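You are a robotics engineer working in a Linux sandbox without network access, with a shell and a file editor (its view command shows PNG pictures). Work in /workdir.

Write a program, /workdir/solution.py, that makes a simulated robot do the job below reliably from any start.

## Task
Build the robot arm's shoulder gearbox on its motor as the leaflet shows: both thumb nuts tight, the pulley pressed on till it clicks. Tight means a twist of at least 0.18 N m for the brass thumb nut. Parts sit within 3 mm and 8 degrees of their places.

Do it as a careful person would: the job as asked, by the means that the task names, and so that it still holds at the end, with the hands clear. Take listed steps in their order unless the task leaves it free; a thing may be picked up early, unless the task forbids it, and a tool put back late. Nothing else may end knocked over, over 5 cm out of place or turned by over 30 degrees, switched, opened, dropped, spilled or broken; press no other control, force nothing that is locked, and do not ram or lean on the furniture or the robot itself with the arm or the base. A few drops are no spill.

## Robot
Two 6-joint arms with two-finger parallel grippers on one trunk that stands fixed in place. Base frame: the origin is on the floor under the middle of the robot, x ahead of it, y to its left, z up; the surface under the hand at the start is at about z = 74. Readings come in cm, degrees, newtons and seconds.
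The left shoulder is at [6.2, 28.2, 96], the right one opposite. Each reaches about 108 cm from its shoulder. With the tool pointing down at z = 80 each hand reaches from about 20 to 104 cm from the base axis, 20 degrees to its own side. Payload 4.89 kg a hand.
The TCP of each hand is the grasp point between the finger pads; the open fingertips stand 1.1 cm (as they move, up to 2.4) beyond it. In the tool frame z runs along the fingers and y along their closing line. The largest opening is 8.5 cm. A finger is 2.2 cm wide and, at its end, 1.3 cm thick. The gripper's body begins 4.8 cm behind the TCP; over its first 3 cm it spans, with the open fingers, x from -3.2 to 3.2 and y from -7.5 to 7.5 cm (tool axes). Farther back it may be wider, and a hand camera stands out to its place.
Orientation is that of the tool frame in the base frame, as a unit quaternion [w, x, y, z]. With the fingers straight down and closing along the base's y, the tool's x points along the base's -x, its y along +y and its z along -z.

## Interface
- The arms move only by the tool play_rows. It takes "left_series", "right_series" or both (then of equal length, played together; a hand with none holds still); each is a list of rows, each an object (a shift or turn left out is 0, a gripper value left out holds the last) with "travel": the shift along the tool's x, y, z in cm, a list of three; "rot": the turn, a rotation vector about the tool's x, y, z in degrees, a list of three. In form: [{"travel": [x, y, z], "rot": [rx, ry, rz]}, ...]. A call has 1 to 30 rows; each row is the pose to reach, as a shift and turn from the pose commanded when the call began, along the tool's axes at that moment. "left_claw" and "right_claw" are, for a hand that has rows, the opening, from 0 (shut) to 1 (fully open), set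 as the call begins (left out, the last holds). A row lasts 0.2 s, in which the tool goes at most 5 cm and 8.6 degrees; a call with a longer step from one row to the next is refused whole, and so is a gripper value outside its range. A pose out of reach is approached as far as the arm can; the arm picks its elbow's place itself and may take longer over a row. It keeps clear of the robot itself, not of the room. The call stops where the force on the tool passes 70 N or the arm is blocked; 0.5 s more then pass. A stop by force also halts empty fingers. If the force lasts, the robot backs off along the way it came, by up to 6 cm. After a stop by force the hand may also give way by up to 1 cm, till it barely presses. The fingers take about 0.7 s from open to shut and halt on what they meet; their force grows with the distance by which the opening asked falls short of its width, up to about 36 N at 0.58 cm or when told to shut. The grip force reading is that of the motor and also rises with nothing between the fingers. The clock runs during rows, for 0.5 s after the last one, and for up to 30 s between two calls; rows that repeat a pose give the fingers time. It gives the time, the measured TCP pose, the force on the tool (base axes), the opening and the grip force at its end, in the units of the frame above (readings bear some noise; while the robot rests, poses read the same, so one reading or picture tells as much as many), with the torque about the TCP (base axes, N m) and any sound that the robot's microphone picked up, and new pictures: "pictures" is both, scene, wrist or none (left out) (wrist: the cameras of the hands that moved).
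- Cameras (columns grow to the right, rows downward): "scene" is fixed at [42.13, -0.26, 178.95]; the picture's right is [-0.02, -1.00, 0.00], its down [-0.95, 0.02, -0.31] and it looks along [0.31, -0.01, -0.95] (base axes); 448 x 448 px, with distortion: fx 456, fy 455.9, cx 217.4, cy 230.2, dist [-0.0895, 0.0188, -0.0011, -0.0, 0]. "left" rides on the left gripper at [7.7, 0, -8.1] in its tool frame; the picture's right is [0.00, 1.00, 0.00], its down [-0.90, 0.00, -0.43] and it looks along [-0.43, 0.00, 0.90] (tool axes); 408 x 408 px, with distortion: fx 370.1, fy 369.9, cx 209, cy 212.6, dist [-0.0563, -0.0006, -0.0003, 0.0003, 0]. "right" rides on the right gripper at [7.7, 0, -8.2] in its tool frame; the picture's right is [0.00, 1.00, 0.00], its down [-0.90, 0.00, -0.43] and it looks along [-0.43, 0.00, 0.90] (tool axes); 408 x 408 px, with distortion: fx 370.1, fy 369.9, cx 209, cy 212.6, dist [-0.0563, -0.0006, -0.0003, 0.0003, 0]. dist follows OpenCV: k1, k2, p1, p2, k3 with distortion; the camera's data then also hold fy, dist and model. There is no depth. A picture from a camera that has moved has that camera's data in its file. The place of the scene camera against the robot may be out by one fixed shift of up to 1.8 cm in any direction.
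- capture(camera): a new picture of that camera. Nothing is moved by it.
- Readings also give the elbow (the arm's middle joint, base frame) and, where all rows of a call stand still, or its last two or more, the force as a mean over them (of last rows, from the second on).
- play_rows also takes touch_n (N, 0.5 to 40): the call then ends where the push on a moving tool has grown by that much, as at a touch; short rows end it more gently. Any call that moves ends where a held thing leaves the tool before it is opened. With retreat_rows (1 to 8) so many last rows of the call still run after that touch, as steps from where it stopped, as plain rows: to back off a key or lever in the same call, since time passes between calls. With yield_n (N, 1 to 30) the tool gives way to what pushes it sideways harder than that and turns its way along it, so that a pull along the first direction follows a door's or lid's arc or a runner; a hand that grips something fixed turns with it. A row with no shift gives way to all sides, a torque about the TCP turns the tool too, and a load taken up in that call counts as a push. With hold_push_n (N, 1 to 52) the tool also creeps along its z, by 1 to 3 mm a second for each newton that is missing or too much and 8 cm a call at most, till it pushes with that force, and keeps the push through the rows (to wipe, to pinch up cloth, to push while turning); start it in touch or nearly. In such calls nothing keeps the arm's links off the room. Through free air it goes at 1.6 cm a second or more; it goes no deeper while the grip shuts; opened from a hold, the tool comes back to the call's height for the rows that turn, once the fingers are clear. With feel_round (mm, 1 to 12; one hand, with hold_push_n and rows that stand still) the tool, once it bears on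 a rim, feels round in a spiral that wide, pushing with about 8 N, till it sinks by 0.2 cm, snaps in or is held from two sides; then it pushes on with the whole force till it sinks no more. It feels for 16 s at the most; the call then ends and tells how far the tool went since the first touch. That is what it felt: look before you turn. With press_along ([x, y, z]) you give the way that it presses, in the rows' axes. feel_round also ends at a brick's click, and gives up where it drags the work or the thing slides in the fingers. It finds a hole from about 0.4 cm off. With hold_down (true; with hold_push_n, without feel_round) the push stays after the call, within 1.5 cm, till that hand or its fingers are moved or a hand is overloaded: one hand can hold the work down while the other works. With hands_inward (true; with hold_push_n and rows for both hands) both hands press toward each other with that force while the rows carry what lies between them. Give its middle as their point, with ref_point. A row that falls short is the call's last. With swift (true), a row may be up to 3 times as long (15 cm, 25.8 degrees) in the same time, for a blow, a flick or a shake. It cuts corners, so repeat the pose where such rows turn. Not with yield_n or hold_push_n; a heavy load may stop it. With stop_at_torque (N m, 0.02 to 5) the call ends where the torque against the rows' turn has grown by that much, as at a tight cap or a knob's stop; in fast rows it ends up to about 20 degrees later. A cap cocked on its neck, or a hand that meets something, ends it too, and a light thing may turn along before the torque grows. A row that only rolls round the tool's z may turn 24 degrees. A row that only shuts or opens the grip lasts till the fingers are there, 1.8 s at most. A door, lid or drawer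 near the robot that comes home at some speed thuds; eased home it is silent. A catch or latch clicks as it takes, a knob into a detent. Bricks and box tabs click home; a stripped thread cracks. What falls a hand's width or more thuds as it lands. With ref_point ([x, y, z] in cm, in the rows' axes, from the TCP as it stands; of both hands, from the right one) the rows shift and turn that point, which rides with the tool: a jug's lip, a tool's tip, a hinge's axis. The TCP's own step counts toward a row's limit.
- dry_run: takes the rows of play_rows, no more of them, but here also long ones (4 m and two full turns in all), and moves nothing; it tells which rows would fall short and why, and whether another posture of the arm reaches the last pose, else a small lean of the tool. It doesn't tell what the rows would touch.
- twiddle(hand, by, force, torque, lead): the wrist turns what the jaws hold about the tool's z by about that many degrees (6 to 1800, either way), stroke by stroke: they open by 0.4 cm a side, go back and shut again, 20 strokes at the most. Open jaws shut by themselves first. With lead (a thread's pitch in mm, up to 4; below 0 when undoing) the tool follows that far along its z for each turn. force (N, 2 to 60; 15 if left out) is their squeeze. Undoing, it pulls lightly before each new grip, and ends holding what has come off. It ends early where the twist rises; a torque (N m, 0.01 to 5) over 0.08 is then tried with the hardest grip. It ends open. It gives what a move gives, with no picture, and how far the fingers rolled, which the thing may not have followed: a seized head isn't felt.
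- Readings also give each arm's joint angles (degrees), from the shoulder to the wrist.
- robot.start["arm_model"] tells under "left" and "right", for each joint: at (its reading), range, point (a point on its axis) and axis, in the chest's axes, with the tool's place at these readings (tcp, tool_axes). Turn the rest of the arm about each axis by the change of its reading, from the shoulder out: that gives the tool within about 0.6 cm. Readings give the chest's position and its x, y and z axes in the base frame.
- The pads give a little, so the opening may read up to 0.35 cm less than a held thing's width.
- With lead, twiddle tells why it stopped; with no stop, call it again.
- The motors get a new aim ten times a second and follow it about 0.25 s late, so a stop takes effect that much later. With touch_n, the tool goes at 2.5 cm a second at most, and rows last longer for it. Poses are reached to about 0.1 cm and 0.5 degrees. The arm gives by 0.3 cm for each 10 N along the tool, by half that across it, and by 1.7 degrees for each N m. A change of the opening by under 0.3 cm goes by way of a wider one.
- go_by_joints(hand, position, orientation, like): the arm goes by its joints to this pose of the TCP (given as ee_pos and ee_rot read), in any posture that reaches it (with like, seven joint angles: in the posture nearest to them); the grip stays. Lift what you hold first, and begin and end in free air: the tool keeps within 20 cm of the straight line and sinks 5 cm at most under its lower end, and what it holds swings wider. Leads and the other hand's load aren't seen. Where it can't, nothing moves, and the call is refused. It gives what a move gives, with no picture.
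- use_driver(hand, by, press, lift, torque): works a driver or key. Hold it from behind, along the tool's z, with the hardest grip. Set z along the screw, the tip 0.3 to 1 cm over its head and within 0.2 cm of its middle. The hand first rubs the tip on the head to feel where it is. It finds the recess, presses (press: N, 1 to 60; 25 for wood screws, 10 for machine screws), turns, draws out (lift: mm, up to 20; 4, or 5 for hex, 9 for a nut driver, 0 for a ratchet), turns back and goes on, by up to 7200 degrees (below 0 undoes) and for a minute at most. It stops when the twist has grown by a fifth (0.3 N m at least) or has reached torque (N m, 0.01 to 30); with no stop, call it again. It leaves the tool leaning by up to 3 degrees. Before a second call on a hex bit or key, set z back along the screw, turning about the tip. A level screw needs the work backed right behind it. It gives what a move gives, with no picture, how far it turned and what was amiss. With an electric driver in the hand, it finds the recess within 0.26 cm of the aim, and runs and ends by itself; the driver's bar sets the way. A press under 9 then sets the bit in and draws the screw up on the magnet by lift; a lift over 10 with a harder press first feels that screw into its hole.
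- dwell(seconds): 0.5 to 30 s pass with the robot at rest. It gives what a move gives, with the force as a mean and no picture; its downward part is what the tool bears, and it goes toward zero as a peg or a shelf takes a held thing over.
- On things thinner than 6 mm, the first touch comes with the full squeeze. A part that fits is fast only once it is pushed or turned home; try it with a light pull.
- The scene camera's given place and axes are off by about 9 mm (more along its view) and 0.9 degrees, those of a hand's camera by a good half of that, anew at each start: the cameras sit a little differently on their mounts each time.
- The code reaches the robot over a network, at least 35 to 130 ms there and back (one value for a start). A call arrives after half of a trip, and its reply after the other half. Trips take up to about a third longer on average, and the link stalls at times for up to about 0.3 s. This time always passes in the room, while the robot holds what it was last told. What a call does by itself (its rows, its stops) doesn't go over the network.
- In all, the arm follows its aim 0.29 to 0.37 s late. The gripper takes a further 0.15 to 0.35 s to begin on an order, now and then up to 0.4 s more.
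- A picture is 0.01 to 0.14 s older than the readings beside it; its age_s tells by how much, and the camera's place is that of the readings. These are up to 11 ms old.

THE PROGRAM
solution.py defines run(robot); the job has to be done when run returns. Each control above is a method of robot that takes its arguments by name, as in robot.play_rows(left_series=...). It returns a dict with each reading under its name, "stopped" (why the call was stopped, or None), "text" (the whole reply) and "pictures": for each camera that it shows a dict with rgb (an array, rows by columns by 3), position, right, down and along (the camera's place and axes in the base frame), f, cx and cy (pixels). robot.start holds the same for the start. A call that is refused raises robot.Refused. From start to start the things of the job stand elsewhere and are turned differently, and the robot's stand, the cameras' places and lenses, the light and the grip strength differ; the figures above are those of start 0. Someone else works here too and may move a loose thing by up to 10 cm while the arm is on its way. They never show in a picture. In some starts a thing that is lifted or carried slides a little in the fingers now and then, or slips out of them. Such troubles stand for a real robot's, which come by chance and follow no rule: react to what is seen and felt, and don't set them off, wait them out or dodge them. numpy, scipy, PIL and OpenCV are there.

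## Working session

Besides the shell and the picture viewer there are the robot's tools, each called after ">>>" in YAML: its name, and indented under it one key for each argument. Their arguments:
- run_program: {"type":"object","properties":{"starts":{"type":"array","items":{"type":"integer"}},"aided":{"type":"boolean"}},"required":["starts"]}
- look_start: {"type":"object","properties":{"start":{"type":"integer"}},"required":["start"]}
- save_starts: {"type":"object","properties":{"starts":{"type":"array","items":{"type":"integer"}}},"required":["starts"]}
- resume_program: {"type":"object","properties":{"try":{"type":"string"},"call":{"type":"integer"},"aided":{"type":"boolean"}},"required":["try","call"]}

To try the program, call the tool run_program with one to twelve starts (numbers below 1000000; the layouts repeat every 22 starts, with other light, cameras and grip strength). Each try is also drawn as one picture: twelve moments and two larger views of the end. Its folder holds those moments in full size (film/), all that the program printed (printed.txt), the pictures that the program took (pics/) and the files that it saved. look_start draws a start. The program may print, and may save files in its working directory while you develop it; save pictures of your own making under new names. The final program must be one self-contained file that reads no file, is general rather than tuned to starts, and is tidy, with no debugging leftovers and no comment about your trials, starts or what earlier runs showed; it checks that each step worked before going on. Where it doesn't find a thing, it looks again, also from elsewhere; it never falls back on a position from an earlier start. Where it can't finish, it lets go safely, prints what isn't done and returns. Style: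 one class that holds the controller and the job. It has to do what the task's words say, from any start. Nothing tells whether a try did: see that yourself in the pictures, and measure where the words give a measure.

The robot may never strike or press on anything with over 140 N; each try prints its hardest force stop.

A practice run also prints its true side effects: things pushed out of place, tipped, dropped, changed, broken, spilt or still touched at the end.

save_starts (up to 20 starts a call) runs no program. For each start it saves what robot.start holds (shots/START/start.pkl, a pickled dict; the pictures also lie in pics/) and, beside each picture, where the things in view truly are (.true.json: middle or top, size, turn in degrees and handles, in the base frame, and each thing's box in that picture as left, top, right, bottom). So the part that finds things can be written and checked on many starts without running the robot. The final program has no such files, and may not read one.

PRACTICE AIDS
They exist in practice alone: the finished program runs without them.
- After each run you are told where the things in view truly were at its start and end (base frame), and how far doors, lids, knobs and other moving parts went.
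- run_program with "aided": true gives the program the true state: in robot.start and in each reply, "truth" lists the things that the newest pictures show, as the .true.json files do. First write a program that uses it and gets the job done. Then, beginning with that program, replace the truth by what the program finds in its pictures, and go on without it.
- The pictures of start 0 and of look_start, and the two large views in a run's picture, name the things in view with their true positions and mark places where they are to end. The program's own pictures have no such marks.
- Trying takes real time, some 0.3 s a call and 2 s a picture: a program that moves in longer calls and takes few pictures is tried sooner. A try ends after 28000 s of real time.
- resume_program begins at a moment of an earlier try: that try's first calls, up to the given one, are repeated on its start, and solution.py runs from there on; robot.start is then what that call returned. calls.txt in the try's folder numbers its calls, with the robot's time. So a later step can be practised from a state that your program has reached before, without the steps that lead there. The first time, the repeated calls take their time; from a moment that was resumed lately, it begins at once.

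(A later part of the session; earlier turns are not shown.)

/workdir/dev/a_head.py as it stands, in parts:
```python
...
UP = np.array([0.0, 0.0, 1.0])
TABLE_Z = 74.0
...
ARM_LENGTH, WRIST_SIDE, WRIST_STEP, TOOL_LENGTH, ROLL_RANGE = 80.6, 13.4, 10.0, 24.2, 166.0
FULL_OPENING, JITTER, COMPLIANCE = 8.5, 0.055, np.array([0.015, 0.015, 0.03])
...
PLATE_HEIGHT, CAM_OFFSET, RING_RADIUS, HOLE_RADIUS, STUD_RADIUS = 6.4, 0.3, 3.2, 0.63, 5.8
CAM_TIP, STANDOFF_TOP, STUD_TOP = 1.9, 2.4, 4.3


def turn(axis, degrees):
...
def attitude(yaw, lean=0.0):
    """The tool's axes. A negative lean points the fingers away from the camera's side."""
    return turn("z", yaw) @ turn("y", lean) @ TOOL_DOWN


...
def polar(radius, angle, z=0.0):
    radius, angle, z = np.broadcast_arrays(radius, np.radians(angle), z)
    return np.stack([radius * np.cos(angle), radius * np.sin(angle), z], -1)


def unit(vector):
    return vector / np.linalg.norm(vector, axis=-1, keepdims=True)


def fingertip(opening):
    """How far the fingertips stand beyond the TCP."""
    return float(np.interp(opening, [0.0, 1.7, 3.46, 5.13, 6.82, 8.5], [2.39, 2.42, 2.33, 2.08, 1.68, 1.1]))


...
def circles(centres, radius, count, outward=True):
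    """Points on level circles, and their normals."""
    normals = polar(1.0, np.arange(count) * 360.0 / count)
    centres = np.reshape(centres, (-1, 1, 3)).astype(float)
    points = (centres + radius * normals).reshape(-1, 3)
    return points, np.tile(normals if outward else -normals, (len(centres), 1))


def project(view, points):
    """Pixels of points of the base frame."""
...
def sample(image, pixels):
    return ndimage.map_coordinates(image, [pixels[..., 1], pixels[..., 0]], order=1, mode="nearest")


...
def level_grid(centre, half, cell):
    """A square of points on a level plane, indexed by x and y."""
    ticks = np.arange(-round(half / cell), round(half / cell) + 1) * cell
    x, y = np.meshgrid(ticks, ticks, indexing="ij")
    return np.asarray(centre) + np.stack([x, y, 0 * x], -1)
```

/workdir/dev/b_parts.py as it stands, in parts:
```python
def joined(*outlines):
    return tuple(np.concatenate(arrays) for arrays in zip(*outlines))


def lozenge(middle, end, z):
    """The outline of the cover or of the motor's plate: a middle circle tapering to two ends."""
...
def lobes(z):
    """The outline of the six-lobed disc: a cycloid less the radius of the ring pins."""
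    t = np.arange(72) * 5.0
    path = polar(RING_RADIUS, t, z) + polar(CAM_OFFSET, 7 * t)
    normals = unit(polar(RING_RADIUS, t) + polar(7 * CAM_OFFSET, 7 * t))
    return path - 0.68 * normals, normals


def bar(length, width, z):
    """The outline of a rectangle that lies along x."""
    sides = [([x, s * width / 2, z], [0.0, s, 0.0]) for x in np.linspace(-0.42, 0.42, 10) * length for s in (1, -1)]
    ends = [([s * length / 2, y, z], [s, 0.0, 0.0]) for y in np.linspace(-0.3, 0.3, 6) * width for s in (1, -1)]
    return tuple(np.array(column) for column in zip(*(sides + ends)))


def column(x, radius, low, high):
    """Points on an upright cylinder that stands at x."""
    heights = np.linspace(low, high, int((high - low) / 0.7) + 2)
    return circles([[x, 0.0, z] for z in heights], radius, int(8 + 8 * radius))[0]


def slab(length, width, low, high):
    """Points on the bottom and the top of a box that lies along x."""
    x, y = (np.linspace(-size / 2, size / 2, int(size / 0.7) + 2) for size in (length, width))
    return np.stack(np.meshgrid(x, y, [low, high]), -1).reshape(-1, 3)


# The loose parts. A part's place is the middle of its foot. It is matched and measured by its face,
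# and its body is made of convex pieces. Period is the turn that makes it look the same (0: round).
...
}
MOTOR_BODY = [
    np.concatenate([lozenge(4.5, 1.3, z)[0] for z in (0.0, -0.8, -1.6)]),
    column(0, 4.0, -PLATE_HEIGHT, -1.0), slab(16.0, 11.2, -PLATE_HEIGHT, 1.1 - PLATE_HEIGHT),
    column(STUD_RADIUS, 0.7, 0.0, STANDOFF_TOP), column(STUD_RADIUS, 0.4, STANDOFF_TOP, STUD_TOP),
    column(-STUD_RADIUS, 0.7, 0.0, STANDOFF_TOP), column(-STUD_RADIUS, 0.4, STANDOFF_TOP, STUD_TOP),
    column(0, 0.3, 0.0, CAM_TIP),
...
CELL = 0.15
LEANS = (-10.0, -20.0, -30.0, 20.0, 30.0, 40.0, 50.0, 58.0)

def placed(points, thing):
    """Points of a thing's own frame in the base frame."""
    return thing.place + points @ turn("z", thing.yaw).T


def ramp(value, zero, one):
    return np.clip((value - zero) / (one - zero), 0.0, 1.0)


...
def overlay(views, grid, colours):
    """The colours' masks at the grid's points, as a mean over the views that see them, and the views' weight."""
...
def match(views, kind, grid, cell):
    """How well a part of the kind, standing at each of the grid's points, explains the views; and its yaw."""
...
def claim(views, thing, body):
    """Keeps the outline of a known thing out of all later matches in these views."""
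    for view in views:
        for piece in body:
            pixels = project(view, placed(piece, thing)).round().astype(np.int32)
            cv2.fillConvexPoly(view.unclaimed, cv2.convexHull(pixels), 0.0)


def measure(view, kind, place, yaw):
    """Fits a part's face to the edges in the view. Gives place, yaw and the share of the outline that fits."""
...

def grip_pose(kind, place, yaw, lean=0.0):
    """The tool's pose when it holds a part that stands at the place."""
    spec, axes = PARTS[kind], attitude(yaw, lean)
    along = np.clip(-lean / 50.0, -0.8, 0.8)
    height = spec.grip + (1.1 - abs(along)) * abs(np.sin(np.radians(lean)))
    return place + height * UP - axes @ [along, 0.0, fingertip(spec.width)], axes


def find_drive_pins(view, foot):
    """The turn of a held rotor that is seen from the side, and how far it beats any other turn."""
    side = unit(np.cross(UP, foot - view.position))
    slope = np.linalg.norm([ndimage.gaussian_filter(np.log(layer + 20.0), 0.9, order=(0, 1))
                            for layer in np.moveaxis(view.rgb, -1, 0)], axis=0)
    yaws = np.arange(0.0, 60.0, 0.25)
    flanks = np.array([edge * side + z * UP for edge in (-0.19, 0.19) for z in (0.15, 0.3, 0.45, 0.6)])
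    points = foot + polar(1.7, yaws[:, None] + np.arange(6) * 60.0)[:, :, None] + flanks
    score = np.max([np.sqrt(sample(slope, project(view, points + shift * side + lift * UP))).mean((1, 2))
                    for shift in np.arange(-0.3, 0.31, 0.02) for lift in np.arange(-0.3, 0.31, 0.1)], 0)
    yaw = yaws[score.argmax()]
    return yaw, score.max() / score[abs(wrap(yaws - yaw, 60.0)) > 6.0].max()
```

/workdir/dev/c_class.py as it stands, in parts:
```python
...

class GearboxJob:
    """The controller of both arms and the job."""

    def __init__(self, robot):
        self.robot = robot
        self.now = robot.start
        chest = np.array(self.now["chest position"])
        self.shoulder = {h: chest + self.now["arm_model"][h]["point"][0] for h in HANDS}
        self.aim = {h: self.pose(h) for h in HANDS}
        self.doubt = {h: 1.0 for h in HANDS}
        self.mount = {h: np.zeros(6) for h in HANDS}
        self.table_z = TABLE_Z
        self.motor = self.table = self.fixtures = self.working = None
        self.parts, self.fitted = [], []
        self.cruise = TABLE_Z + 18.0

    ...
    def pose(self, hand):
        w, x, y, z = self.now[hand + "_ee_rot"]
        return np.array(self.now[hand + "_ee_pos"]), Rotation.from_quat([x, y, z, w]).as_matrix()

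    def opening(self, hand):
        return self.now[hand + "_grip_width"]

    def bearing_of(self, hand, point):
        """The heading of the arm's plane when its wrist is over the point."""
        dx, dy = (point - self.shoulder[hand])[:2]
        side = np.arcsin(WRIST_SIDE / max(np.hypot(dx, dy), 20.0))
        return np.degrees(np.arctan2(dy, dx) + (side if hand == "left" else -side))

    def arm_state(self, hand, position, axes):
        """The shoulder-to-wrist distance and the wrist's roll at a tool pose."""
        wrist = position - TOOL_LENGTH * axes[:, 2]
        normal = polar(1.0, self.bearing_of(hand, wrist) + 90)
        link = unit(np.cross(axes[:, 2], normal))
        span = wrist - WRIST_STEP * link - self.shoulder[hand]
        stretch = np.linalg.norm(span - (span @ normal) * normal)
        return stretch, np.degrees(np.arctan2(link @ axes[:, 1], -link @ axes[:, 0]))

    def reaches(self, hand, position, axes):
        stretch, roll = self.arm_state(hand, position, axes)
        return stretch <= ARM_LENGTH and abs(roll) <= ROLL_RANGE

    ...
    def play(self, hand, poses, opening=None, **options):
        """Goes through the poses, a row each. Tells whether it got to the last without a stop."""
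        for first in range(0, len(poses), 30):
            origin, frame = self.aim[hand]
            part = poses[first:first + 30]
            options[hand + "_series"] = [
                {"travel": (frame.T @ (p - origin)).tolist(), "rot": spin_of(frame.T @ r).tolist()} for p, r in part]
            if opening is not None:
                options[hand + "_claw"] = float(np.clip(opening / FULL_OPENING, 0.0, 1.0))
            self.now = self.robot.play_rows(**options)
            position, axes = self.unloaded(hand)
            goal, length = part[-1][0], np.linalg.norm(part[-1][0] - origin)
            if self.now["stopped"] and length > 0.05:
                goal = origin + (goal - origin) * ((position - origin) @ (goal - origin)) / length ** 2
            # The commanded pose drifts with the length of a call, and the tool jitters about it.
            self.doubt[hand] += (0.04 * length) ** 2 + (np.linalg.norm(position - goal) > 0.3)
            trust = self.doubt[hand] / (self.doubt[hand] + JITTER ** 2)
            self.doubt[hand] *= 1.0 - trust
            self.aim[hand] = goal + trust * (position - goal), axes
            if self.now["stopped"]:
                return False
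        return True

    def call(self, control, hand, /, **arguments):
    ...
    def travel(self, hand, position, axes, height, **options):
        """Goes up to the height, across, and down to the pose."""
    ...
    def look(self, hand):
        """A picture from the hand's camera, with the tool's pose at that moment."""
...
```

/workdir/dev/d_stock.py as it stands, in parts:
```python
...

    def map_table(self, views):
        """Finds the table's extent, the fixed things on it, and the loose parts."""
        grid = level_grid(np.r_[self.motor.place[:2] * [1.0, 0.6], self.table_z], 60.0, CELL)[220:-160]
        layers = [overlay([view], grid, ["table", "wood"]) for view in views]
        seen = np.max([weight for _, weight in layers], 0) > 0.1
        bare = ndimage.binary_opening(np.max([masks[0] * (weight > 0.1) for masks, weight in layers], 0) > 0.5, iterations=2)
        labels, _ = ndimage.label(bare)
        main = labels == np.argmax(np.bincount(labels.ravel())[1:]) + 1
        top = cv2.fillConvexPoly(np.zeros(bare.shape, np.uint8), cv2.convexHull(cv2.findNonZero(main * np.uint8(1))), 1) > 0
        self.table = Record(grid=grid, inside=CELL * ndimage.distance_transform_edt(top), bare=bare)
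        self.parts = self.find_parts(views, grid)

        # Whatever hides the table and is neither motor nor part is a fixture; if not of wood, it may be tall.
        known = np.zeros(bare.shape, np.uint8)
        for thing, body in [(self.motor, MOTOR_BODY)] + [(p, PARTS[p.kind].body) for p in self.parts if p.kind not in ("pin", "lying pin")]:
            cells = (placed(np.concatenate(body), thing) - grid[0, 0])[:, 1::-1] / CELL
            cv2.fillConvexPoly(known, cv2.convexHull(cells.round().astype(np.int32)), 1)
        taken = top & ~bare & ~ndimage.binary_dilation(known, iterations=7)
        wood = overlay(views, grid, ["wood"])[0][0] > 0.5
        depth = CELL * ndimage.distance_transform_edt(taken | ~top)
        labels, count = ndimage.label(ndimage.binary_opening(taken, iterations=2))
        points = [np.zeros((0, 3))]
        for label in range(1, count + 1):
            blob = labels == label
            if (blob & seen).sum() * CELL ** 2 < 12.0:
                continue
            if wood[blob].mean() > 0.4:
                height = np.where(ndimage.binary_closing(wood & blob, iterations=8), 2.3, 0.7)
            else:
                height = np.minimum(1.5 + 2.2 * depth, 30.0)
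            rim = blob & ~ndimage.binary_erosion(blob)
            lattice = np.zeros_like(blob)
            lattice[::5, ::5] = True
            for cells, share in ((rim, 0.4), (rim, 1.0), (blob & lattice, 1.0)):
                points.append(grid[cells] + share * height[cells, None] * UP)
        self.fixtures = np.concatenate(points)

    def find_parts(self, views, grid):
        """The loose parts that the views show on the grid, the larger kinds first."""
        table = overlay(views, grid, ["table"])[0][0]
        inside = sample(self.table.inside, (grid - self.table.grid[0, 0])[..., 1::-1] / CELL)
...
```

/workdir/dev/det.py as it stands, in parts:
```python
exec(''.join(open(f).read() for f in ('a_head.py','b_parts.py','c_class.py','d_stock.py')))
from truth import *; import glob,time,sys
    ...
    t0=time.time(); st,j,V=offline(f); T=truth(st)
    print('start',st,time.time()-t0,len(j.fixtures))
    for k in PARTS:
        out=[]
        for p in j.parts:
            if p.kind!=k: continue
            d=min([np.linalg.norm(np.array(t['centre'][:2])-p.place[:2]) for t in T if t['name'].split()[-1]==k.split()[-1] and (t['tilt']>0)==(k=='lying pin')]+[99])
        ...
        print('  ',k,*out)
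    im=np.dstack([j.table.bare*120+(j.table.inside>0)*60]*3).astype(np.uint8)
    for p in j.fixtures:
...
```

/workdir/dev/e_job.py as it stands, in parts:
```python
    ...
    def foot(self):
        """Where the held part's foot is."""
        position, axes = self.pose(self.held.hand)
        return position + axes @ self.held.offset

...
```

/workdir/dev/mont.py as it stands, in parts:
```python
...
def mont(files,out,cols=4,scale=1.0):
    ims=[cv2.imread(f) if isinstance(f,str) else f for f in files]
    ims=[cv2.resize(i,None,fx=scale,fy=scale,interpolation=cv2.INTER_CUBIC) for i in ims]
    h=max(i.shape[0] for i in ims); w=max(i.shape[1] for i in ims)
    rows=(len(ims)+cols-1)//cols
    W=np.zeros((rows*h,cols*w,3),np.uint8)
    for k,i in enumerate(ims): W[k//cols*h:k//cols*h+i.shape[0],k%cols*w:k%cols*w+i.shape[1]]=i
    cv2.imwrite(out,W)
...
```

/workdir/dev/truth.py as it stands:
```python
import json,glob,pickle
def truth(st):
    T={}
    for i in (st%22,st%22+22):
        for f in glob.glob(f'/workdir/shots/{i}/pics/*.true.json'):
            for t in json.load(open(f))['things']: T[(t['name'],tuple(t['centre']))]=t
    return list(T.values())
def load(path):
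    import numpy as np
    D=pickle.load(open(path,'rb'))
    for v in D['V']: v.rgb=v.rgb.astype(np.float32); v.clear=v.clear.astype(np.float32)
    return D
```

```bash
cd /workdir; cat runs/019_start0/out.txt | sed 's/np.float64//g' | grep -v "^seat grip\|^fetch"
```

```text
locate nut [68.704  6.143 73.994] 0.997 [68.604  6.243 73.994] [68.696  6.2   73.994] 0.0 1.0
gripped nut 2.72 36.0 [-0.007  0.001  2.756] [0.4, 0.2, -0.2]
   #289 t=450.5 play_rows l {'touch_n': 5.0} pos=[81.04, 15.81, 86.87] F=[0.6, -0.7, 0.0] T=[-0.01, -0.03, 0.02] w=2.72 | stopped in row 3 (left hand): TOUCH
nut at [0.006 0.028 0.72 ]
   #291 t=456.7 play_rows l {'hold_push_n': 6, 'feel_round': 2} pos=[81.05, 15.81, 86.87] F=[-0.8, -0.2, 1.4] T=[-0.04, 0.03, 0.01] w=2.72 | the left tool went since the first touch: [0.01, -0.01, 0.0] stopped in row 3 (left hand): it sank and bears again, or is held from two sides; the commanded pose is now the measured one
nut at [-0.     0.035  0.72 ]
   #293 t=510.1 twiddle l {'hand': 'left', 'by': 720, 'lead': 1.25, 'torque': 0.25} pos=[81.07, 15.77, 86.66] F=[-0.6, -0.2, 0.0] T=[0.0, 0.01, 0.02] w=4.1 | fingers rolled: 720.0 strokes: 6
nut at [-0.001  0.007  0.511] [-9.752  1.41   0.34 ]
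   #295 t=576.3 twiddle l {'hand': 'left', 'by': 1440, 'lead': 1.25, 'torque': 0.25} pos=[81.0, 15.82, 86.26] F=[-0.4, -0.2, -0.9] T=[0.0, -0.01, -0.04] w=4.1 | fingers rolled: 1050.0 strokes: 7
nut at [-0.079  0.074  0.111] [-160.181   -0.819   -1.306]
   #297 t=631.8 twiddle l {'hand': 'left', 'by': 1440, 'lead': 1.25, 'torque': 0.25} pos=[81.05, 15.79, 86.26] F=[0.1, 0.3, -0.9] T=[-0.01, 0.0, 0.01] w=4.1 | fingers rolled: 383.0 strokes: 6 stopped: the twist at the wrist rose to the torque asked for
nut at [-0.051  0.071  0.112] [-19.569   2.341   0.76 ]
   #299 t=646.2 twiddle l {'hand': 'left', 'by': 1440, 'lead': 1.25, 'torque': 0.25} pos=[81.07, 15.77, 86.29] F=[-0.3, 0.1, 0.5] T=[-0.03, 0.03, -0.01] w=4.25 | fingers rolled: 1.0 strokes: 2 stopped: the twist at the wrist rose to the torque asked for
nut at [-0.036  0.035  0.142] [-33.247   2.36   -0.107]
locate nut [ 64.954 -20.857  73.994] 0.999 [ 64.954 -20.757  73.994] [ 64.948 -20.775  73.994] -0.0 1.0
gripped nut 2.82 36.2 [-0.031 -0.026  2.726] [0.4, -0.2, 0.3]
   #322 t=676.7 play_rows l {'touch_n': 5.0} pos=[81.01, 4.21, 86.83] F=[-1.0, -1.1, 0.2] T=[-0.06, 0.03, 0.0] w=2.82 | stopped in row 3 (left hand): TOUCH
nut at [0.041 0.016 0.71 ]
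   #324 t=683.2 play_rows l {'hold_push_n': 6, 'feel_round': 2} pos=[80.98, 4.22, 86.82] F=[0.5, -0.1, -0.3] T=[-0.02, 0.0, 0.02] w=2.82 | the left tool went since the first touch: [-0.03, 0.0, 0.0] stopped in row 3 (left hand): it sank and bears again, or is held from two sides; the commanded pose is now the measured one
nut at [0.044 0.023 0.701]
   #326 t=736.3 twiddle l {'hand': 'left', 'by': 720, 'lead': 2.0, 'torque': 0.25} pos=[81.02, 4.22, 86.61] F=[0.2, 0.3, -0.9] T=[-0.02, -0.01, 0.03] w=4.22 | fingers rolled: 720.0 strokes: 6
nut at [0.11  0.015 0.491] [-10.441  -1.151  -0.01 ]
   #328 t=804.1 twiddle l {'hand': 'left', 'by': 1440, 'lead': 2.0, 'torque': 0.25} pos=[80.96, 4.23, 86.31] F=[0.0, 0.4, 0.1] T=[0.0, -0.01, 0.03] w=4.22 | fingers rolled: 1060.0 strokes: 7
nut at [-0.011 -0.004  0.19 ] [-170.35     0.951    1.001]
   #330 t=851.8 twiddle l {'hand': 'left', 'by': 1440, 'lead': 2.0, 'torque': 0.25} pos=[81.03, 4.21, 86.08] F=[0.4, 0.0, 0.6] T=[-0.03, -0.01, 0.03] w=4.27 | fingers rolled: 362.0 strokes: 5 stopped: the twist at the wrist rose to the torque asked for
nut at [ 0.135 -0.035 -0.038] [-20.276  -1.701  -0.395]
   #332 t=865.3 twiddle l {'hand': 'left', 'by': 1440, 'lead': 2.0, 'torque': 0.25} pos=[81.03, 4.2, 86.08] F=[-0.4, 0.6, 0.0] T=[0.02, -0.02, 0.01] w=4.12 | fingers rolled: 1.0 strokes: 2 stopped: the twist at the wrist rose to the torque asked for
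nut at [ 0.13  -0.053 -0.038] [-27.067  -1.721  -0.293]
== saved s8 at call 336 t 869.8
locate bearing [95.704  7.793 73.994] 0.945 [95.704  7.893 73.994] [95.675  7.848 73.994] 0.0 1.0
gripped bearing 1.94 35.8 [0.517 0.028 3.018] [0.1, 0.6, -0.7]
   #353 t=894.1 play_rows l {'touch_n': 3.0} pos=[90.88, 22.57, 77.03] F=[0.5, -0.1, -0.8] T=[0.0, 0.0, 0.01] w=1.94 | stopped in row 3 (left hand): TOUCH
set down [91.504 22.493 73.994] [-0.099  0.052  0.019]
locate bearing [91.404 22.545 73.994] 0.987 [91.504 22.545 73.994] [91.436 22.565 73.994] -0.0 1.0
gripped bearing 1.96 36.3 [ 0.001 -0.005  2.796] [-0.6, 0.3, -0.1]
lowered [ 0.029 -0.022 -0.32 ] [-0.1 -0.3 -0.2]
True
== saved s9 at call 379 t 929.0
locate pulley [ 93.454 -11.107  73.994] 0.989 [ 93.354 -11.007  73.994] [ 93.416 -11.102  73.994] -0.0 1.0
gripped pulley 4.23 35.8 [0.272 0.014 2.761] [0.0, 0.1, -0.5]
   #396 t=959.1 play_rows r {'touch_n': 3.0} pos=[67.31, 2.8, 76.78] F=[0.4, -0.4, 1.2] T=[-0.04, 0.01, -0.05] w=4.23 | stopped in row 3 (right hand): TOUCH
set down [67.504  2.993 73.994] [-0.014 -0.08   0.02 ]
locate pulley [67.49   2.913 73.994] 0.992 [67.59   2.913 73.994] [67.523  2.929 73.994] 0.0 1.0
gripped pulley 4.18 35.1 [-0.032 -0.041  2.406] [0.6, 0.1, -0.1]
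   #415 t=992.1 play_rows l {'touch_n': 5.0} pos=[81.13, 9.88, 88.49] F=[0.7, 0.2, -0.9] T=[0.01, -0.03, 0.02] w=4.18 | 
   #416 t=993.4 play_rows l {'touch_n': 5.0} pos=[80.91, 9.92, 88.05] F=[-0.4, -0.2, -0.4] T=[-0.01, 0.01, 0.03] w=4.18 | 
   #417 t=994.6 play_rows l {'touch_n': 5.0} pos=[80.97, 9.92, 87.61] F=[0.0, 0.1, -0.3] T=[0.02, -0.02, 0.0] w=4.18 | 
   #418 t=995.9 play_rows l {'touch_n': 5.0} pos=[80.91, 10.01, 87.1] F=[0.1, 0.2, 0.0] T=[0.01, 0.01, -0.06] w=4.18 | 
pulley at [-0.06   0.039 -0.05 ]
   #419 t=996.8 play_rows l {} pos=[80.91, 10.01, 87.1] F=[0.5, 0.3, 0.6] T=[0.01, 0.01, -0.01] w=4.18 | 
   #420 t=1015.1 play_rows l {'hold_push_n': 10, 'feel_round': 2} pos=[81.05, 10.14, 85.37] F=[-1.9, -0.4, 7.8] T=[-0.06, 0.07, -0.01] w=4.18 | the left tool went since the first touch: [0.15, 0.15, -0.01]
pulley at [ 0.089  0.158 -1.78 ]
   #421 t=1016.0 play_rows l {} pos=[81.05, 10.14, 85.37] F=[-0.2, -1.2, 7.8] T=[-0.03, 0.04, 0.03] w=4.18 | 
   #422 t=1018.3 play_rows l {'hold_push_n': 15} pos=[81.07, 10.14, 85.36] F=[-2.8, -1.2, 15.1] T=[-0.05, 0.15, 0.01] w=4.18 | 
pulley at [ 0.118  0.153 -1.79 ]
   #423 t=1019.2 play_rows l {} pos=[81.08, 10.14, 85.36] F=[-3.0, -0.9, 14.6] T=[-0.03, 0.08, 0.0] w=4.18 | 
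   #424 t=1021.5 play_rows l {'hold_push_n': 25} pos=[81.13, 10.11, 85.37] F=[-4.6, -0.2, 24.1] T=[-0.08, 0.11, 0.0] w=4.18 | 
pulley at [ 0.174  0.133 -1.78 ]
   #425 t=1022.4 play_rows l {} pos=[81.13, 10.1, 85.37] F=[-2.7, -1.2, 24.3] T=[-0.04, 0.07, 0.04] w=4.18 | 
   #426 t=1024.7 play_rows l {'hold_push_n': 35} pos=[81.19, 10.09, 85.05] F=[-3.7, 0.6, 34.0] T=[-0.14, 0.1, -0.03] w=4.18 | 
pulley at [ 0.237  0.098 -2.1  ]
   #427 t=1025.6 play_rows l {} pos=[81.19, 10.09, 85.05] F=[-4.4, 1.6, 32.4] T=[-0.21, 0.12, -0.03] w=4.18 | 
   #428 t=1027.9 play_rows l {'hold_push_n': 45} pos=[81.21, 10.08, 85.04] F=[-8.4, 1.6, 44.6] T=[-0.2, 0.19, 0.06] w=4.18 | 
pulley at [ 0.276  0.082 -2.109]
   #429 t=1028.8 play_rows l {} pos=[81.21, 10.08, 85.04] F=[-8.4, 3.0, 44.5] T=[-0.15, 0.2, 0.01] w=4.18 | 
   #430 t=1031.0 play_rows l {'left_claw': 0.5647058823529412} pos=[81.3, 10.06, 85.03] F=[0.2, -0.2, -0.7] T=[0.01, 0.02, -0.01] w=4.85 | 
   #431 t=1032.6 play_rows l {} pos=[81.09, 10.13, 86.76] F=[0.2, 0.0, 0.1] T=[0.02, -0.02, 0.01] w=4.85 | 
   #432 t=1033.5 play_rows l {} pos=[81.09, 10.12, 86.74] F=[0.7, 0.4, 0.2] T=[0.0, -0.01, -0.01] w=4.85 | 
```

```bash
cd /workdir/dev; cat > t1.py <<'E'
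exec(''.join(open(f).read() for f in ('a_head.py','b_parts.py')))
from truth import *; from mont import mont
ims=[]
for f,c,z in (('008_start9',[79,0,74],0),('009_start1',[74.5,-30,74],0)):
    D=load(f'../runs/{f}/log.pkl'); st=int(f.split('start')[1])
    print([t for t in truth(st) if t['tilt']], D['motor'])
    n=0
    for v in D['V'][::-1]:
        p=project(v,np.array(c,float)).astype(int)
        if 55<p[0]<353 and 55<p[1]<353 and v.clear[p[1],p[0]]>0 and n<4:
            n+=1; ims.append(cv2.resize(v.rgb[p[1]-50:p[1]+50,p[0]-50:p[0]+50,::-1].astype(np.uint8),None,fx=4,fy=4,interpolation=cv2.INTER_CUBIC)); print(v.position.round(1))
mont(ims,'/tmp/m.png',4,1)
E
python t1.py
```

```text
[{'name': 'steel ring pin', 'centre': [76.6, 2.1, 74.8], 'size': [1.2, 1.2, 3.4], 'yaw': -94.0, 'tilt': 99, 'foot_top_z': [73.9, 75.8], 'box': [-10, 234, -3, 262]}] namespace(place=array([85.98930482, 15.00684773, 80.3910173 ]), yaw=np.float64(-90.12938507723737))
[ 63.2  -8.1 108.3]
[80.7 29.6 97. ]
[93.6 19.5 99.1]
[84.6 23.6 99.2]
[{'name': 'steel ring pin', 'centre': [74.1, -31.5, 74.6], 'size': [1.2, 1.2, 3.4], 'yaw': -2.0, 'tilt': 90, 'foot_top_z': [73.8, 75.4]}] namespace(place=array([8.10012665e+01, 8.47913513e-04, 8.03509248e+01]), yaw=np.float64(-90.1486726532884))
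[ 63.2 -32.  108.4]
[78.6 14.  95.5]
```

View /tmp/m.png

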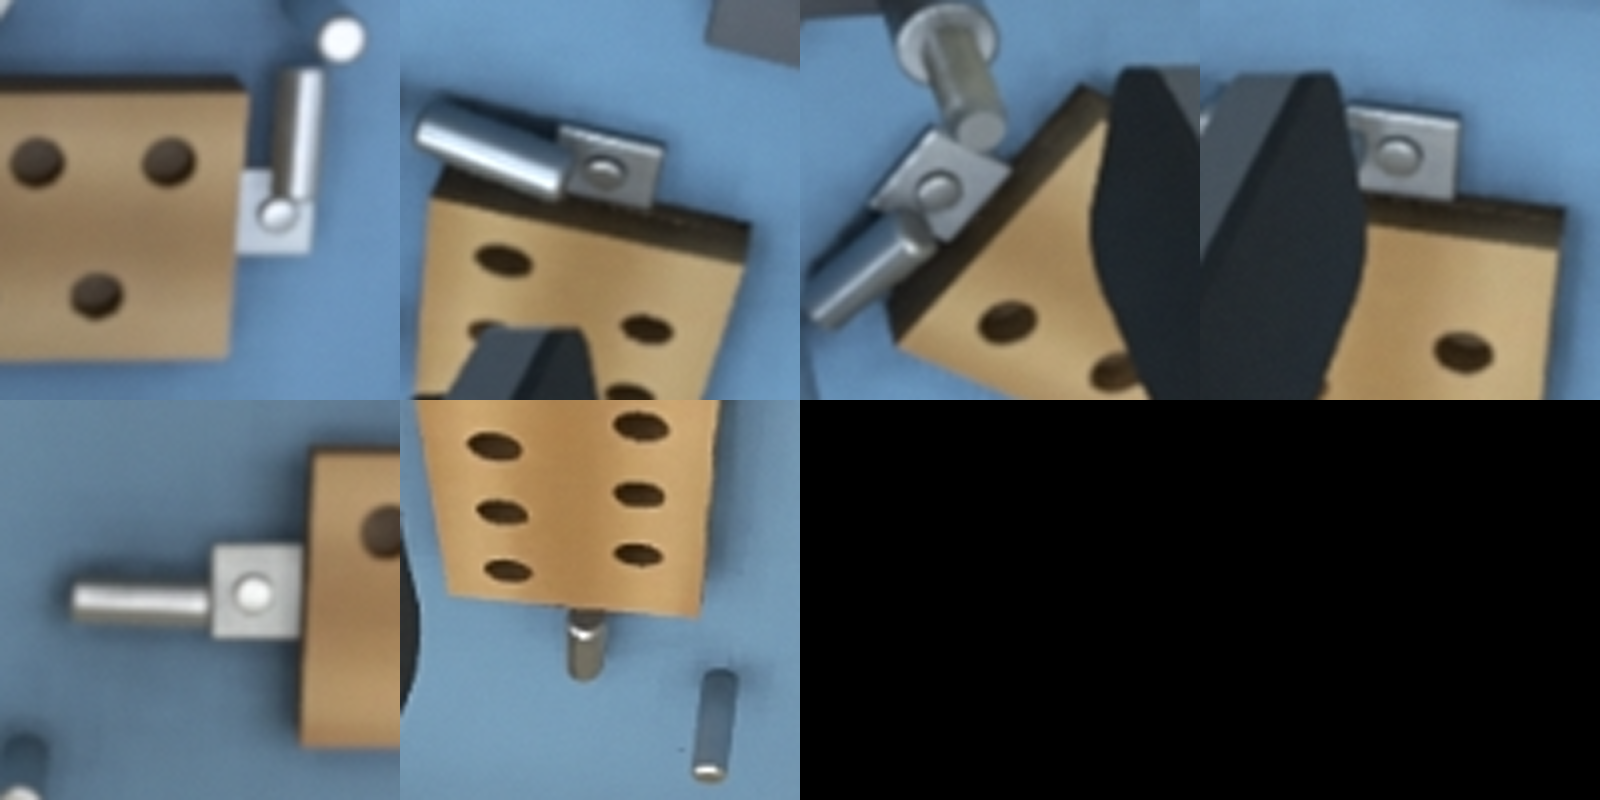

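```bash
cd /workdir/dev; python - <<'E'
s=open('b_parts.py').read()
i=s.index('# The loose parts.'); j=s.index('MOTOR_BODY = [')
s=s[:i]+'''# The loose parts. A part's place is the middle of its foot. It is matched (from the score "sure" on) and
# measured by its face; its body is made of convex pieces; period is the turn that makes it look the same.
# The fingers close on width, with their tips grip over the foot, and in the direction across if it is given.
PARTS = {
    "cover": Record(colour="white", sure=0.6, radius=7.0, period=180, width=3.4, grip=0.8, across=None,
                    face=joined(lozenge(4.1, 1.2, 0.6), circles(polar(STUD_RADIUS, [0, 180], 0.6), 0.47, 16, False)),
                    body=[np.r_[lozenge(4.1, 1.2, 0.0)[0], lozenge(4.1, 1.2, 0.6)[0], column(0, 1.7, 0.6, 1.6)]]),
    "pulley": Record(colour="white", sure=0.6, radius=2.1, period=60, width=4.2, grip=0.5, across=None,
                     face=joined(circles([0, 0, 1.8], 2.1, 72), circles(polar(1.15, np.arange(6) * 60.0, 1.8), 0.2, 6, False)),
                     body=[column(0, 2.1, 0.0, 1.8)]),
    "disc": Record(colour="orange", sure=0.45, radius=2.8, period=60, width=5.1, grip=0.3, across=30.0,
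                   face=joined(lobes(1.2), circles([0, 0, 1.2], 1.03, 24, False),
                               circles(polar(1.7, np.arange(6) * 60.0, 1.2), 0.52, 12, False)),
                   body=[np.r_[lobes(0.0)[0], lobes(1.2)[0]]]),
    "rotor": Record(colour="teal", sure=0.55, radius=2.2, period=0, width=1.2, grip=2.6, across=None,
                    face=circles([0, 0, 1.4], 2.2, 48), body=[column(0, 2.2, 0.0, 1.4), column(0, 0.6, 1.4, 5.5)]),
    "nut": Record(colour="brass", sure=0.55, radius=1.4, period=0, width=2.8, grip=0.4, across=None,
                  face=circles([0, 0, 1.4], 1.35, 48), body=[column(0, 1.4, 0.0, 1.4)]),
    "bearing": Record(colour="red", sure=0.55, radius=1.0, period=0, width=2.0, grip=0.5, across=None,
                      face=circles([0, 0, 1.3], 0.81, 36), body=[column(0, 1.0, 0.0, 1.3)]),
    "pin": Record(colour="steel", sure=0.8, radius=0.6, period=0, width=1.2, grip=2.45, across=None,
                  face=circles([0, 0, 3.36], 0.54, 32), body=[column(0, 0.6, 0.0, 3.4)]),
    "lying pin": Record(colour="steel", sure=0.45, radius=1.8, period=180, width=1.2, grip=0.2, across=90.0,
                        face=bar(3.4, 0.95, 0.9), body=[slab(3.4, 1.2, 0.2, 1.1)]),
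}
BY_ITS_ENDS = Record(width=3.4, grip=0.75, across=0.0, period=180)
'''+s[j:]
s=s.replace("LEANS = (-10.0, -20.0, -30.0, 20.0, 30.0, 40.0, 50.0, 58.0)","REACH_LEANS, STAND_LEANS = (-10.0, -20.0, -30.0, 20.0, 30.0, 40.0, 50.0, 58.0), (50.0, -40.0)")
i=s.index('def grip_pose('); j=s.index('def find_drive_pins(')
s=s[:i]+'''def grip_pose(hold, place, yaw, lean=0.0):
    """The tool's pose when it holds a part that stands at the place. A leant tool holds by its lowest corner."""
    axes, along = attitude(yaw, lean), np.clip(-lean / 42.0, -1.0, 1.0)
    height = hold.grip + (1.1 - abs(along)) * abs(np.sin(np.radians(lean)))
    return place + height * UP - axes @ [along, 0.0, fingertip(hold.width)], axes


'''+s[j:]
open('b_parts.py','w').write(s)

s=open('c_class.py').read()
s=s.replace('''class GearboxJob:''','''class Mishap(Exception):
    """Something got in the way of a step, which may be tried again."""


class GearboxJob:''')
s=s.replace("self.motor = self.table = self.fixtures = self.working = None","self.motor = self.table = self.block = self.fixtures = self.working = self.held = None")
s=s.replace("self.cruise = TABLE_Z + 18.0","self.cruise = TABLE_Z + 19.5")
i=s.index('    def arm_state('); j=s.index('    def reaches(')
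s=s[:i]+'''    def wrist(self, hand, position, axes):
        """At a tool pose: the middle of the wrist's first joint, its axis, and the link that leaves it."""
        centre = position - TOOL_LENGTH * axes[:, 2]
        normal = polar(1.0, self.bearing_of(hand, centre) + 90)
        link = unit(np.cross(axes[:, 2], normal))
        return centre - WRIST_STEP * link, normal, link

    def arm_state(self, hand, position, axes):
        """The shoulder-to-wrist distance and the wrist's roll at a tool pose."""
        joint, normal, link = self.wrist(hand, position, axes)
        span = joint - self.shoulder[hand]
        stretch = np.linalg.norm(span - (span @ normal) * normal)
        return stretch, np.degrees(np.arctan2(link @ axes[:, 1], -link @ axes[:, 0]))

'''+s[j:]
s=s.replace('''            if self.now["stopped"]:
                return False
        return True
''','''            if self.held and self.opening(self.held.hand) < self.held.width - 0.5:
                raise Mishap(f"the {self.held.kind} slipped out of the fingers")
            if self.now["stopped"] and "touch_n" not in options:
                raise Mishap(self.now["stopped"])
            if self.now["stopped"]:
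                return False
        return True
''')
s=s.replace('''"""Goes through the poses, a row each. Tells whether it got to the last without a stop."""''','''"""Goes through the poses, a row each. Tells whether it got to the last without a touch."""''')
open('c_class.py','w').write(s)

s=open('d_stock.py').read()
i=s.index('    def map_table('); 
s=s[:i]+'''    def map_table(self, views):
        """Finds the table's extent, the fixed things on it, and the loose parts."""
        grid = level_grid(np.r_[self.motor.place[:2] * [1.0, 0.6], self.table_z], 60.0, CELL)[220:-160]
        layers = [overlay([view], grid, ["table"]) for view in views]
        seen = np.max([weight for _, weight in layers], 0) > 0.1
        bare = np.max([masks[0] * (weight > 0.1) for masks, weight in layers], 0) > 0.5
        top = convex(largest(ndimage.binary_opening(bare, iterations=2)))
        self.table = Record(grid=grid, inside=CELL * ndimage.distance_transform_edt(top))

        wood = overlay(views, grid + BLOCK_HEIGHT * UP, ["wood"])[0][0] > 0.5
        wood = largest(ndimage.binary_opening(wood & (self.table.inside > 3.0), iterations=3))
        self.block = Record(place=self.motor.place, yaw=0.0, body=[])
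        if wood.sum() * CELL ** 2 > 30.0:
            centre, size, yaw = cv2.minAreaRect(grid[wood][:, :2].astype(np.float32))
            tabs = [slab(2.2, 2.3, 0.0, 0.55) + [end * (max(size) / 2 + 1.1), 0.0, 0.0] for end in (1, -1)]
            self.block = Record(place=np.r_[centre, self.table_z], yaw=yaw + 90.0 * (size[0] < size[1]),
                                body=tabs + [slab(max(size), min(size), 0.0, BLOCK_HEIGHT)])
        self.parts = self.find_parts(views, grid)

        # Whatever else hides much of the table may be tall: the taller, the farther in from its rim.
        known = np.zeros(bare.shape, np.uint8)
        for thing, body in self.things():
            for piece in body:
                cells = (placed(piece, thing) - grid[0, 0])[:, 1::-1] / CELL
                cv2.fillConvexPoly(known, cv2.convexHull(cells.round().astype(np.int32)), 1)
        taken = top & ~bare
        height = np.minimum(1.5 + 2.2 * CELL * ndimage.distance_transform_edt(taken | ~top), 30.0)
        labels, count = ndimage.label(ndimage.binary_opening(taken & ~ndimage.binary_dilation(known, iterations=8), iterations=3))
        tall = np.isin(labels, np.flatnonzero(ndimage.sum(seen, labels, np.arange(1, count + 1)) * CELL ** 2 > 12.0) + 1)
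        marks = tall & ~ndimage.binary_erosion(tall)
        marks[::5, ::5] = tall[::5, ::5]
        self.fixtures = np.concatenate([grid[marks] + share * height[marks, None] * UP for share in (0.3, 0.65, 1.0)])
        self.table.inside = CELL * ndimage.distance_transform_edt(top & ~tall)
        self.parts = [part for part in self.parts if PARTS[part.kind].colour != "steel" or self.inside(part.place) > 2.0]

    def inside(self, points):
        """How far points lie inside the open part of the table."""
        cells = np.atleast_2d(points - self.table.grid[0, 0])[..., 1::-1] / CELL
        return sample(self.table.inside, cells)

    def things(self):
        """All known things, with their bodies."""
        return [(self.motor, MOTOR_BODY), (self.block, self.block.body)] + [
            (part, PARTS[part.kind].body) for part in self.parts + self.fitted]

    def find_parts(self, views, grid):
        """The loose parts that the views show on the grid, the larger kinds first."""
        table = overlay(views, grid, ["table"])[0][0]
        claim(views, self.motor, MOTOR_BODY)
        claim(views, self.block, self.block.body[:2])
        for part in self.fitted:
            claim(views, part, PARTS[part.kind].body)
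        found = []
        for kind, spec in PARTS.items():
            score, yaw = match(views, kind, grid, CELL)
            size = 2 * int((spec.radius + 1.5) / CELL) + 1
            score *= ramp(cv2.blur(table, (size, size)), 0.1, 0.3) * (self.inside(grid) > 0.0)
            while score.max() > spec.sure:
                cell = np.unravel_index(score.argmax(), score.shape)
                found.append(Record(kind=kind, place=grid[cell].copy(), yaw=yaw[cell], score=score[cell]))
                claim(views, found[-1], spec.body)
                score[np.linalg.norm(grid - grid[cell], axis=2) < 1.8 * spec.radius] = 0.0
        return found

    def locate(self, part, grip):
        """Looks at a part from close by. Tells whether it is there, and corrects its place."""
        hand, spec = grip.hand, PARTS[part.kind]
        heading = self.bearing_of(hand, part.place)
        for back in np.arange(0.0, 20.0):
            position = np.r_[part.place[:2], self.table_z + 15.0] - polar(back, heading)
            axes = attitude(heading if back or grip.lean else grip.yaw, -back)
            if self.reaches(hand, position, axes):
                break
        self.travel(hand, position, axes, self.cruise, opening=FULL_OPENING)
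        view = self.look(hand)
        grid = level_grid(part.place, spec.radius + 3.0, 0.1)
        claim([view], self.block, self.block.body[:2])
        score, yaws = match([view], part.kind, grid, 0.1)
        score[np.linalg.norm(grid - part.place, axis=2) > 1.2] = 0.0
        cell = np.unravel_index(score.argmax(), score.shape)
        place, yaw, share = measure(view, part.kind, grid[cell], yaws[cell])
        print("locate", part.kind, part.place, score[cell], grid[cell], place, yaw, share)
        there = score[cell] > 0.5
        if there:
            part.place, part.yaw = place, yaw
        else:
            self.forget(part)
        for other in self.find_parts([view], level_grid(part.place, 13.0, CELL)):
            new = all(np.linalg.norm(other.place - known.place) > PARTS[known.kind].radius + 0.4 for known in self.parts)
            if new and other.kind != "lying pin" and self.inside(other.place) > 2.0:
                print("new", other)
                self.parts.append(other)
        return there

    def forget(self, part):
        self.parts = [other for other in self.parts if other is not part]
'''
open('d_stock.py','w').write(s)
s=open('a_head.py').read()
s=s.replace("CAM_TIP, STANDOFF_TOP, STUD_TOP = 1.9, 2.4, 4.3\n","CAM_TIP, STANDOFF_TOP, STUD_TOP = 1.9, 2.4, 4.3\nBLOCK_HEIGHT = 2.1\n")
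s=s.rstrip('\n')+'''


def largest(mask):
    """The largest connected piece of a mask."""
    labels, count = ndimage.label(mask)
    return labels == 1 + np.argmax(np.bincount(labels.ravel(), minlength=2)[1:])


def convex(mask):
    """The convex hull of a mask."""
    hull = cv2.convexHull(cv2.findNonZero(mask.astype(np.uint8)))
    return cv2.fillConvexPoly(np.zeros(mask.shape, np.uint8), hull, 1) > 0


'''
open('a_head.py','w').write(s)
s=open('det.py').read()
s=s.replace("j.table.bare*120+(j.table.inside>0)*60","(j.table.inside>0)*160").replace("for p in j.parts:\n        for q in placed(np.concatenate(PARTS[p.kind].body),p):","for p,b in j.things():\n        for q in placed(np.concatenate(b),p):").replace("len(j.fixtures))","len(j.fixtures),j.block.place-j.motor.place,j.block.yaw,np.ptp(j.block.body[2],axis=0))")
open('det.py','w').write(s)
E
python det.py '../runs/00[89]*/log.pkl'
```

```text
start 9 12.421143054962158 5811 [ -7.27 -21.08  -6.4 ] 90.0 [12.75  7.35  2.1 ]
   cover 0.95/0.12
   pulley 0.87/0.08
   disc 0.61/0.08
   rotor 0.99/0.06
   nut 0.87/0.26 0.82/0.22
   bearing 0.88/0.05 0.83/0.15
   pin 0.99/0.10 0.99/0.10 0.99/0.11 0.99/0.09 0.96/0.01
   lying pin 0.67/0.66 0.51 X(116,-30) 0.50 X(117,-35)
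start 1 11.683493614196777 4710 [ -7.13 -21.    -6.4 ] 90.0 [13.5   7.35  2.1 ]
   cover 0.93/0.07
   pulley 0.75/0.11
   disc 0.59/0.20
   rotor 0.96/0.11
   nut 0.87/0.11 0.86/0.15
   bearing 0.92/0.05 0.88/0.05
   pin 0.99/0.07 0.98/0.05 0.98/0.11 0.98/0.11 0.98/0.07 0.96/0.07
   lying pin 0.97/0.21 0.45 X(110,-45) 0.45 X(117,48)
start 15 12.159725666046143 5799 [ -7.35 -21.12  -6.4 ] 90.0 [13.35  7.5   2.1 ]
   cover 0.88/0.07
   pulley 0.89/0.10
   disc 0.63/0.05
   rotor 0.86/0.10
   nut 0.89/0.11 0.88/0.07
   bearing 0.90/0.11 0.86/0.05
   pin 0.99/0.07 0.99/0.05 0.99/0.07 0.99/0.11 0.98/0.11 0.98/0.14
   lying pin 0.47 X(81,-9)
start 6 12.31130862236023 6288 [ -7.12 -21.    -6.4 ] 90.0 [13.5   7.35  2.1 ]
   cover 0.96/0.06
   pulley 0.92/0.12
   disc 0.74/0.15
   rotor 0.83/0.11
   nut 0.91/0.22 0.90/0.15
   bearing 0.89/0.06 0.86/0.08
   pin 0.99/0.04 0.99/0.01 0.99/0.05 0.98/0.17 0.98/0.04 0.98/0.11 0.97/0.11
   lying pin 0.50 X(117,48)
start 7 12.394094944000244 4599 [ -7.27 -21.03  -6.4 ] 90.0 [12.75  7.35  2.1 ]
   cover 0.98/0.18
   pulley 0.73/0.05
   disc 0.74/0.01
   rotor 0.90/0.10
   nut 0.81/0.15 0.79/0.20
   bearing 0.89/0.08 0.86/0.12
   pin 0.98/0.06 0.98/0.05 0.98/0.01 0.98/0.08 0.98/0.17 0.95/0.16
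   lying pin 0.47 X(81,-4)
```

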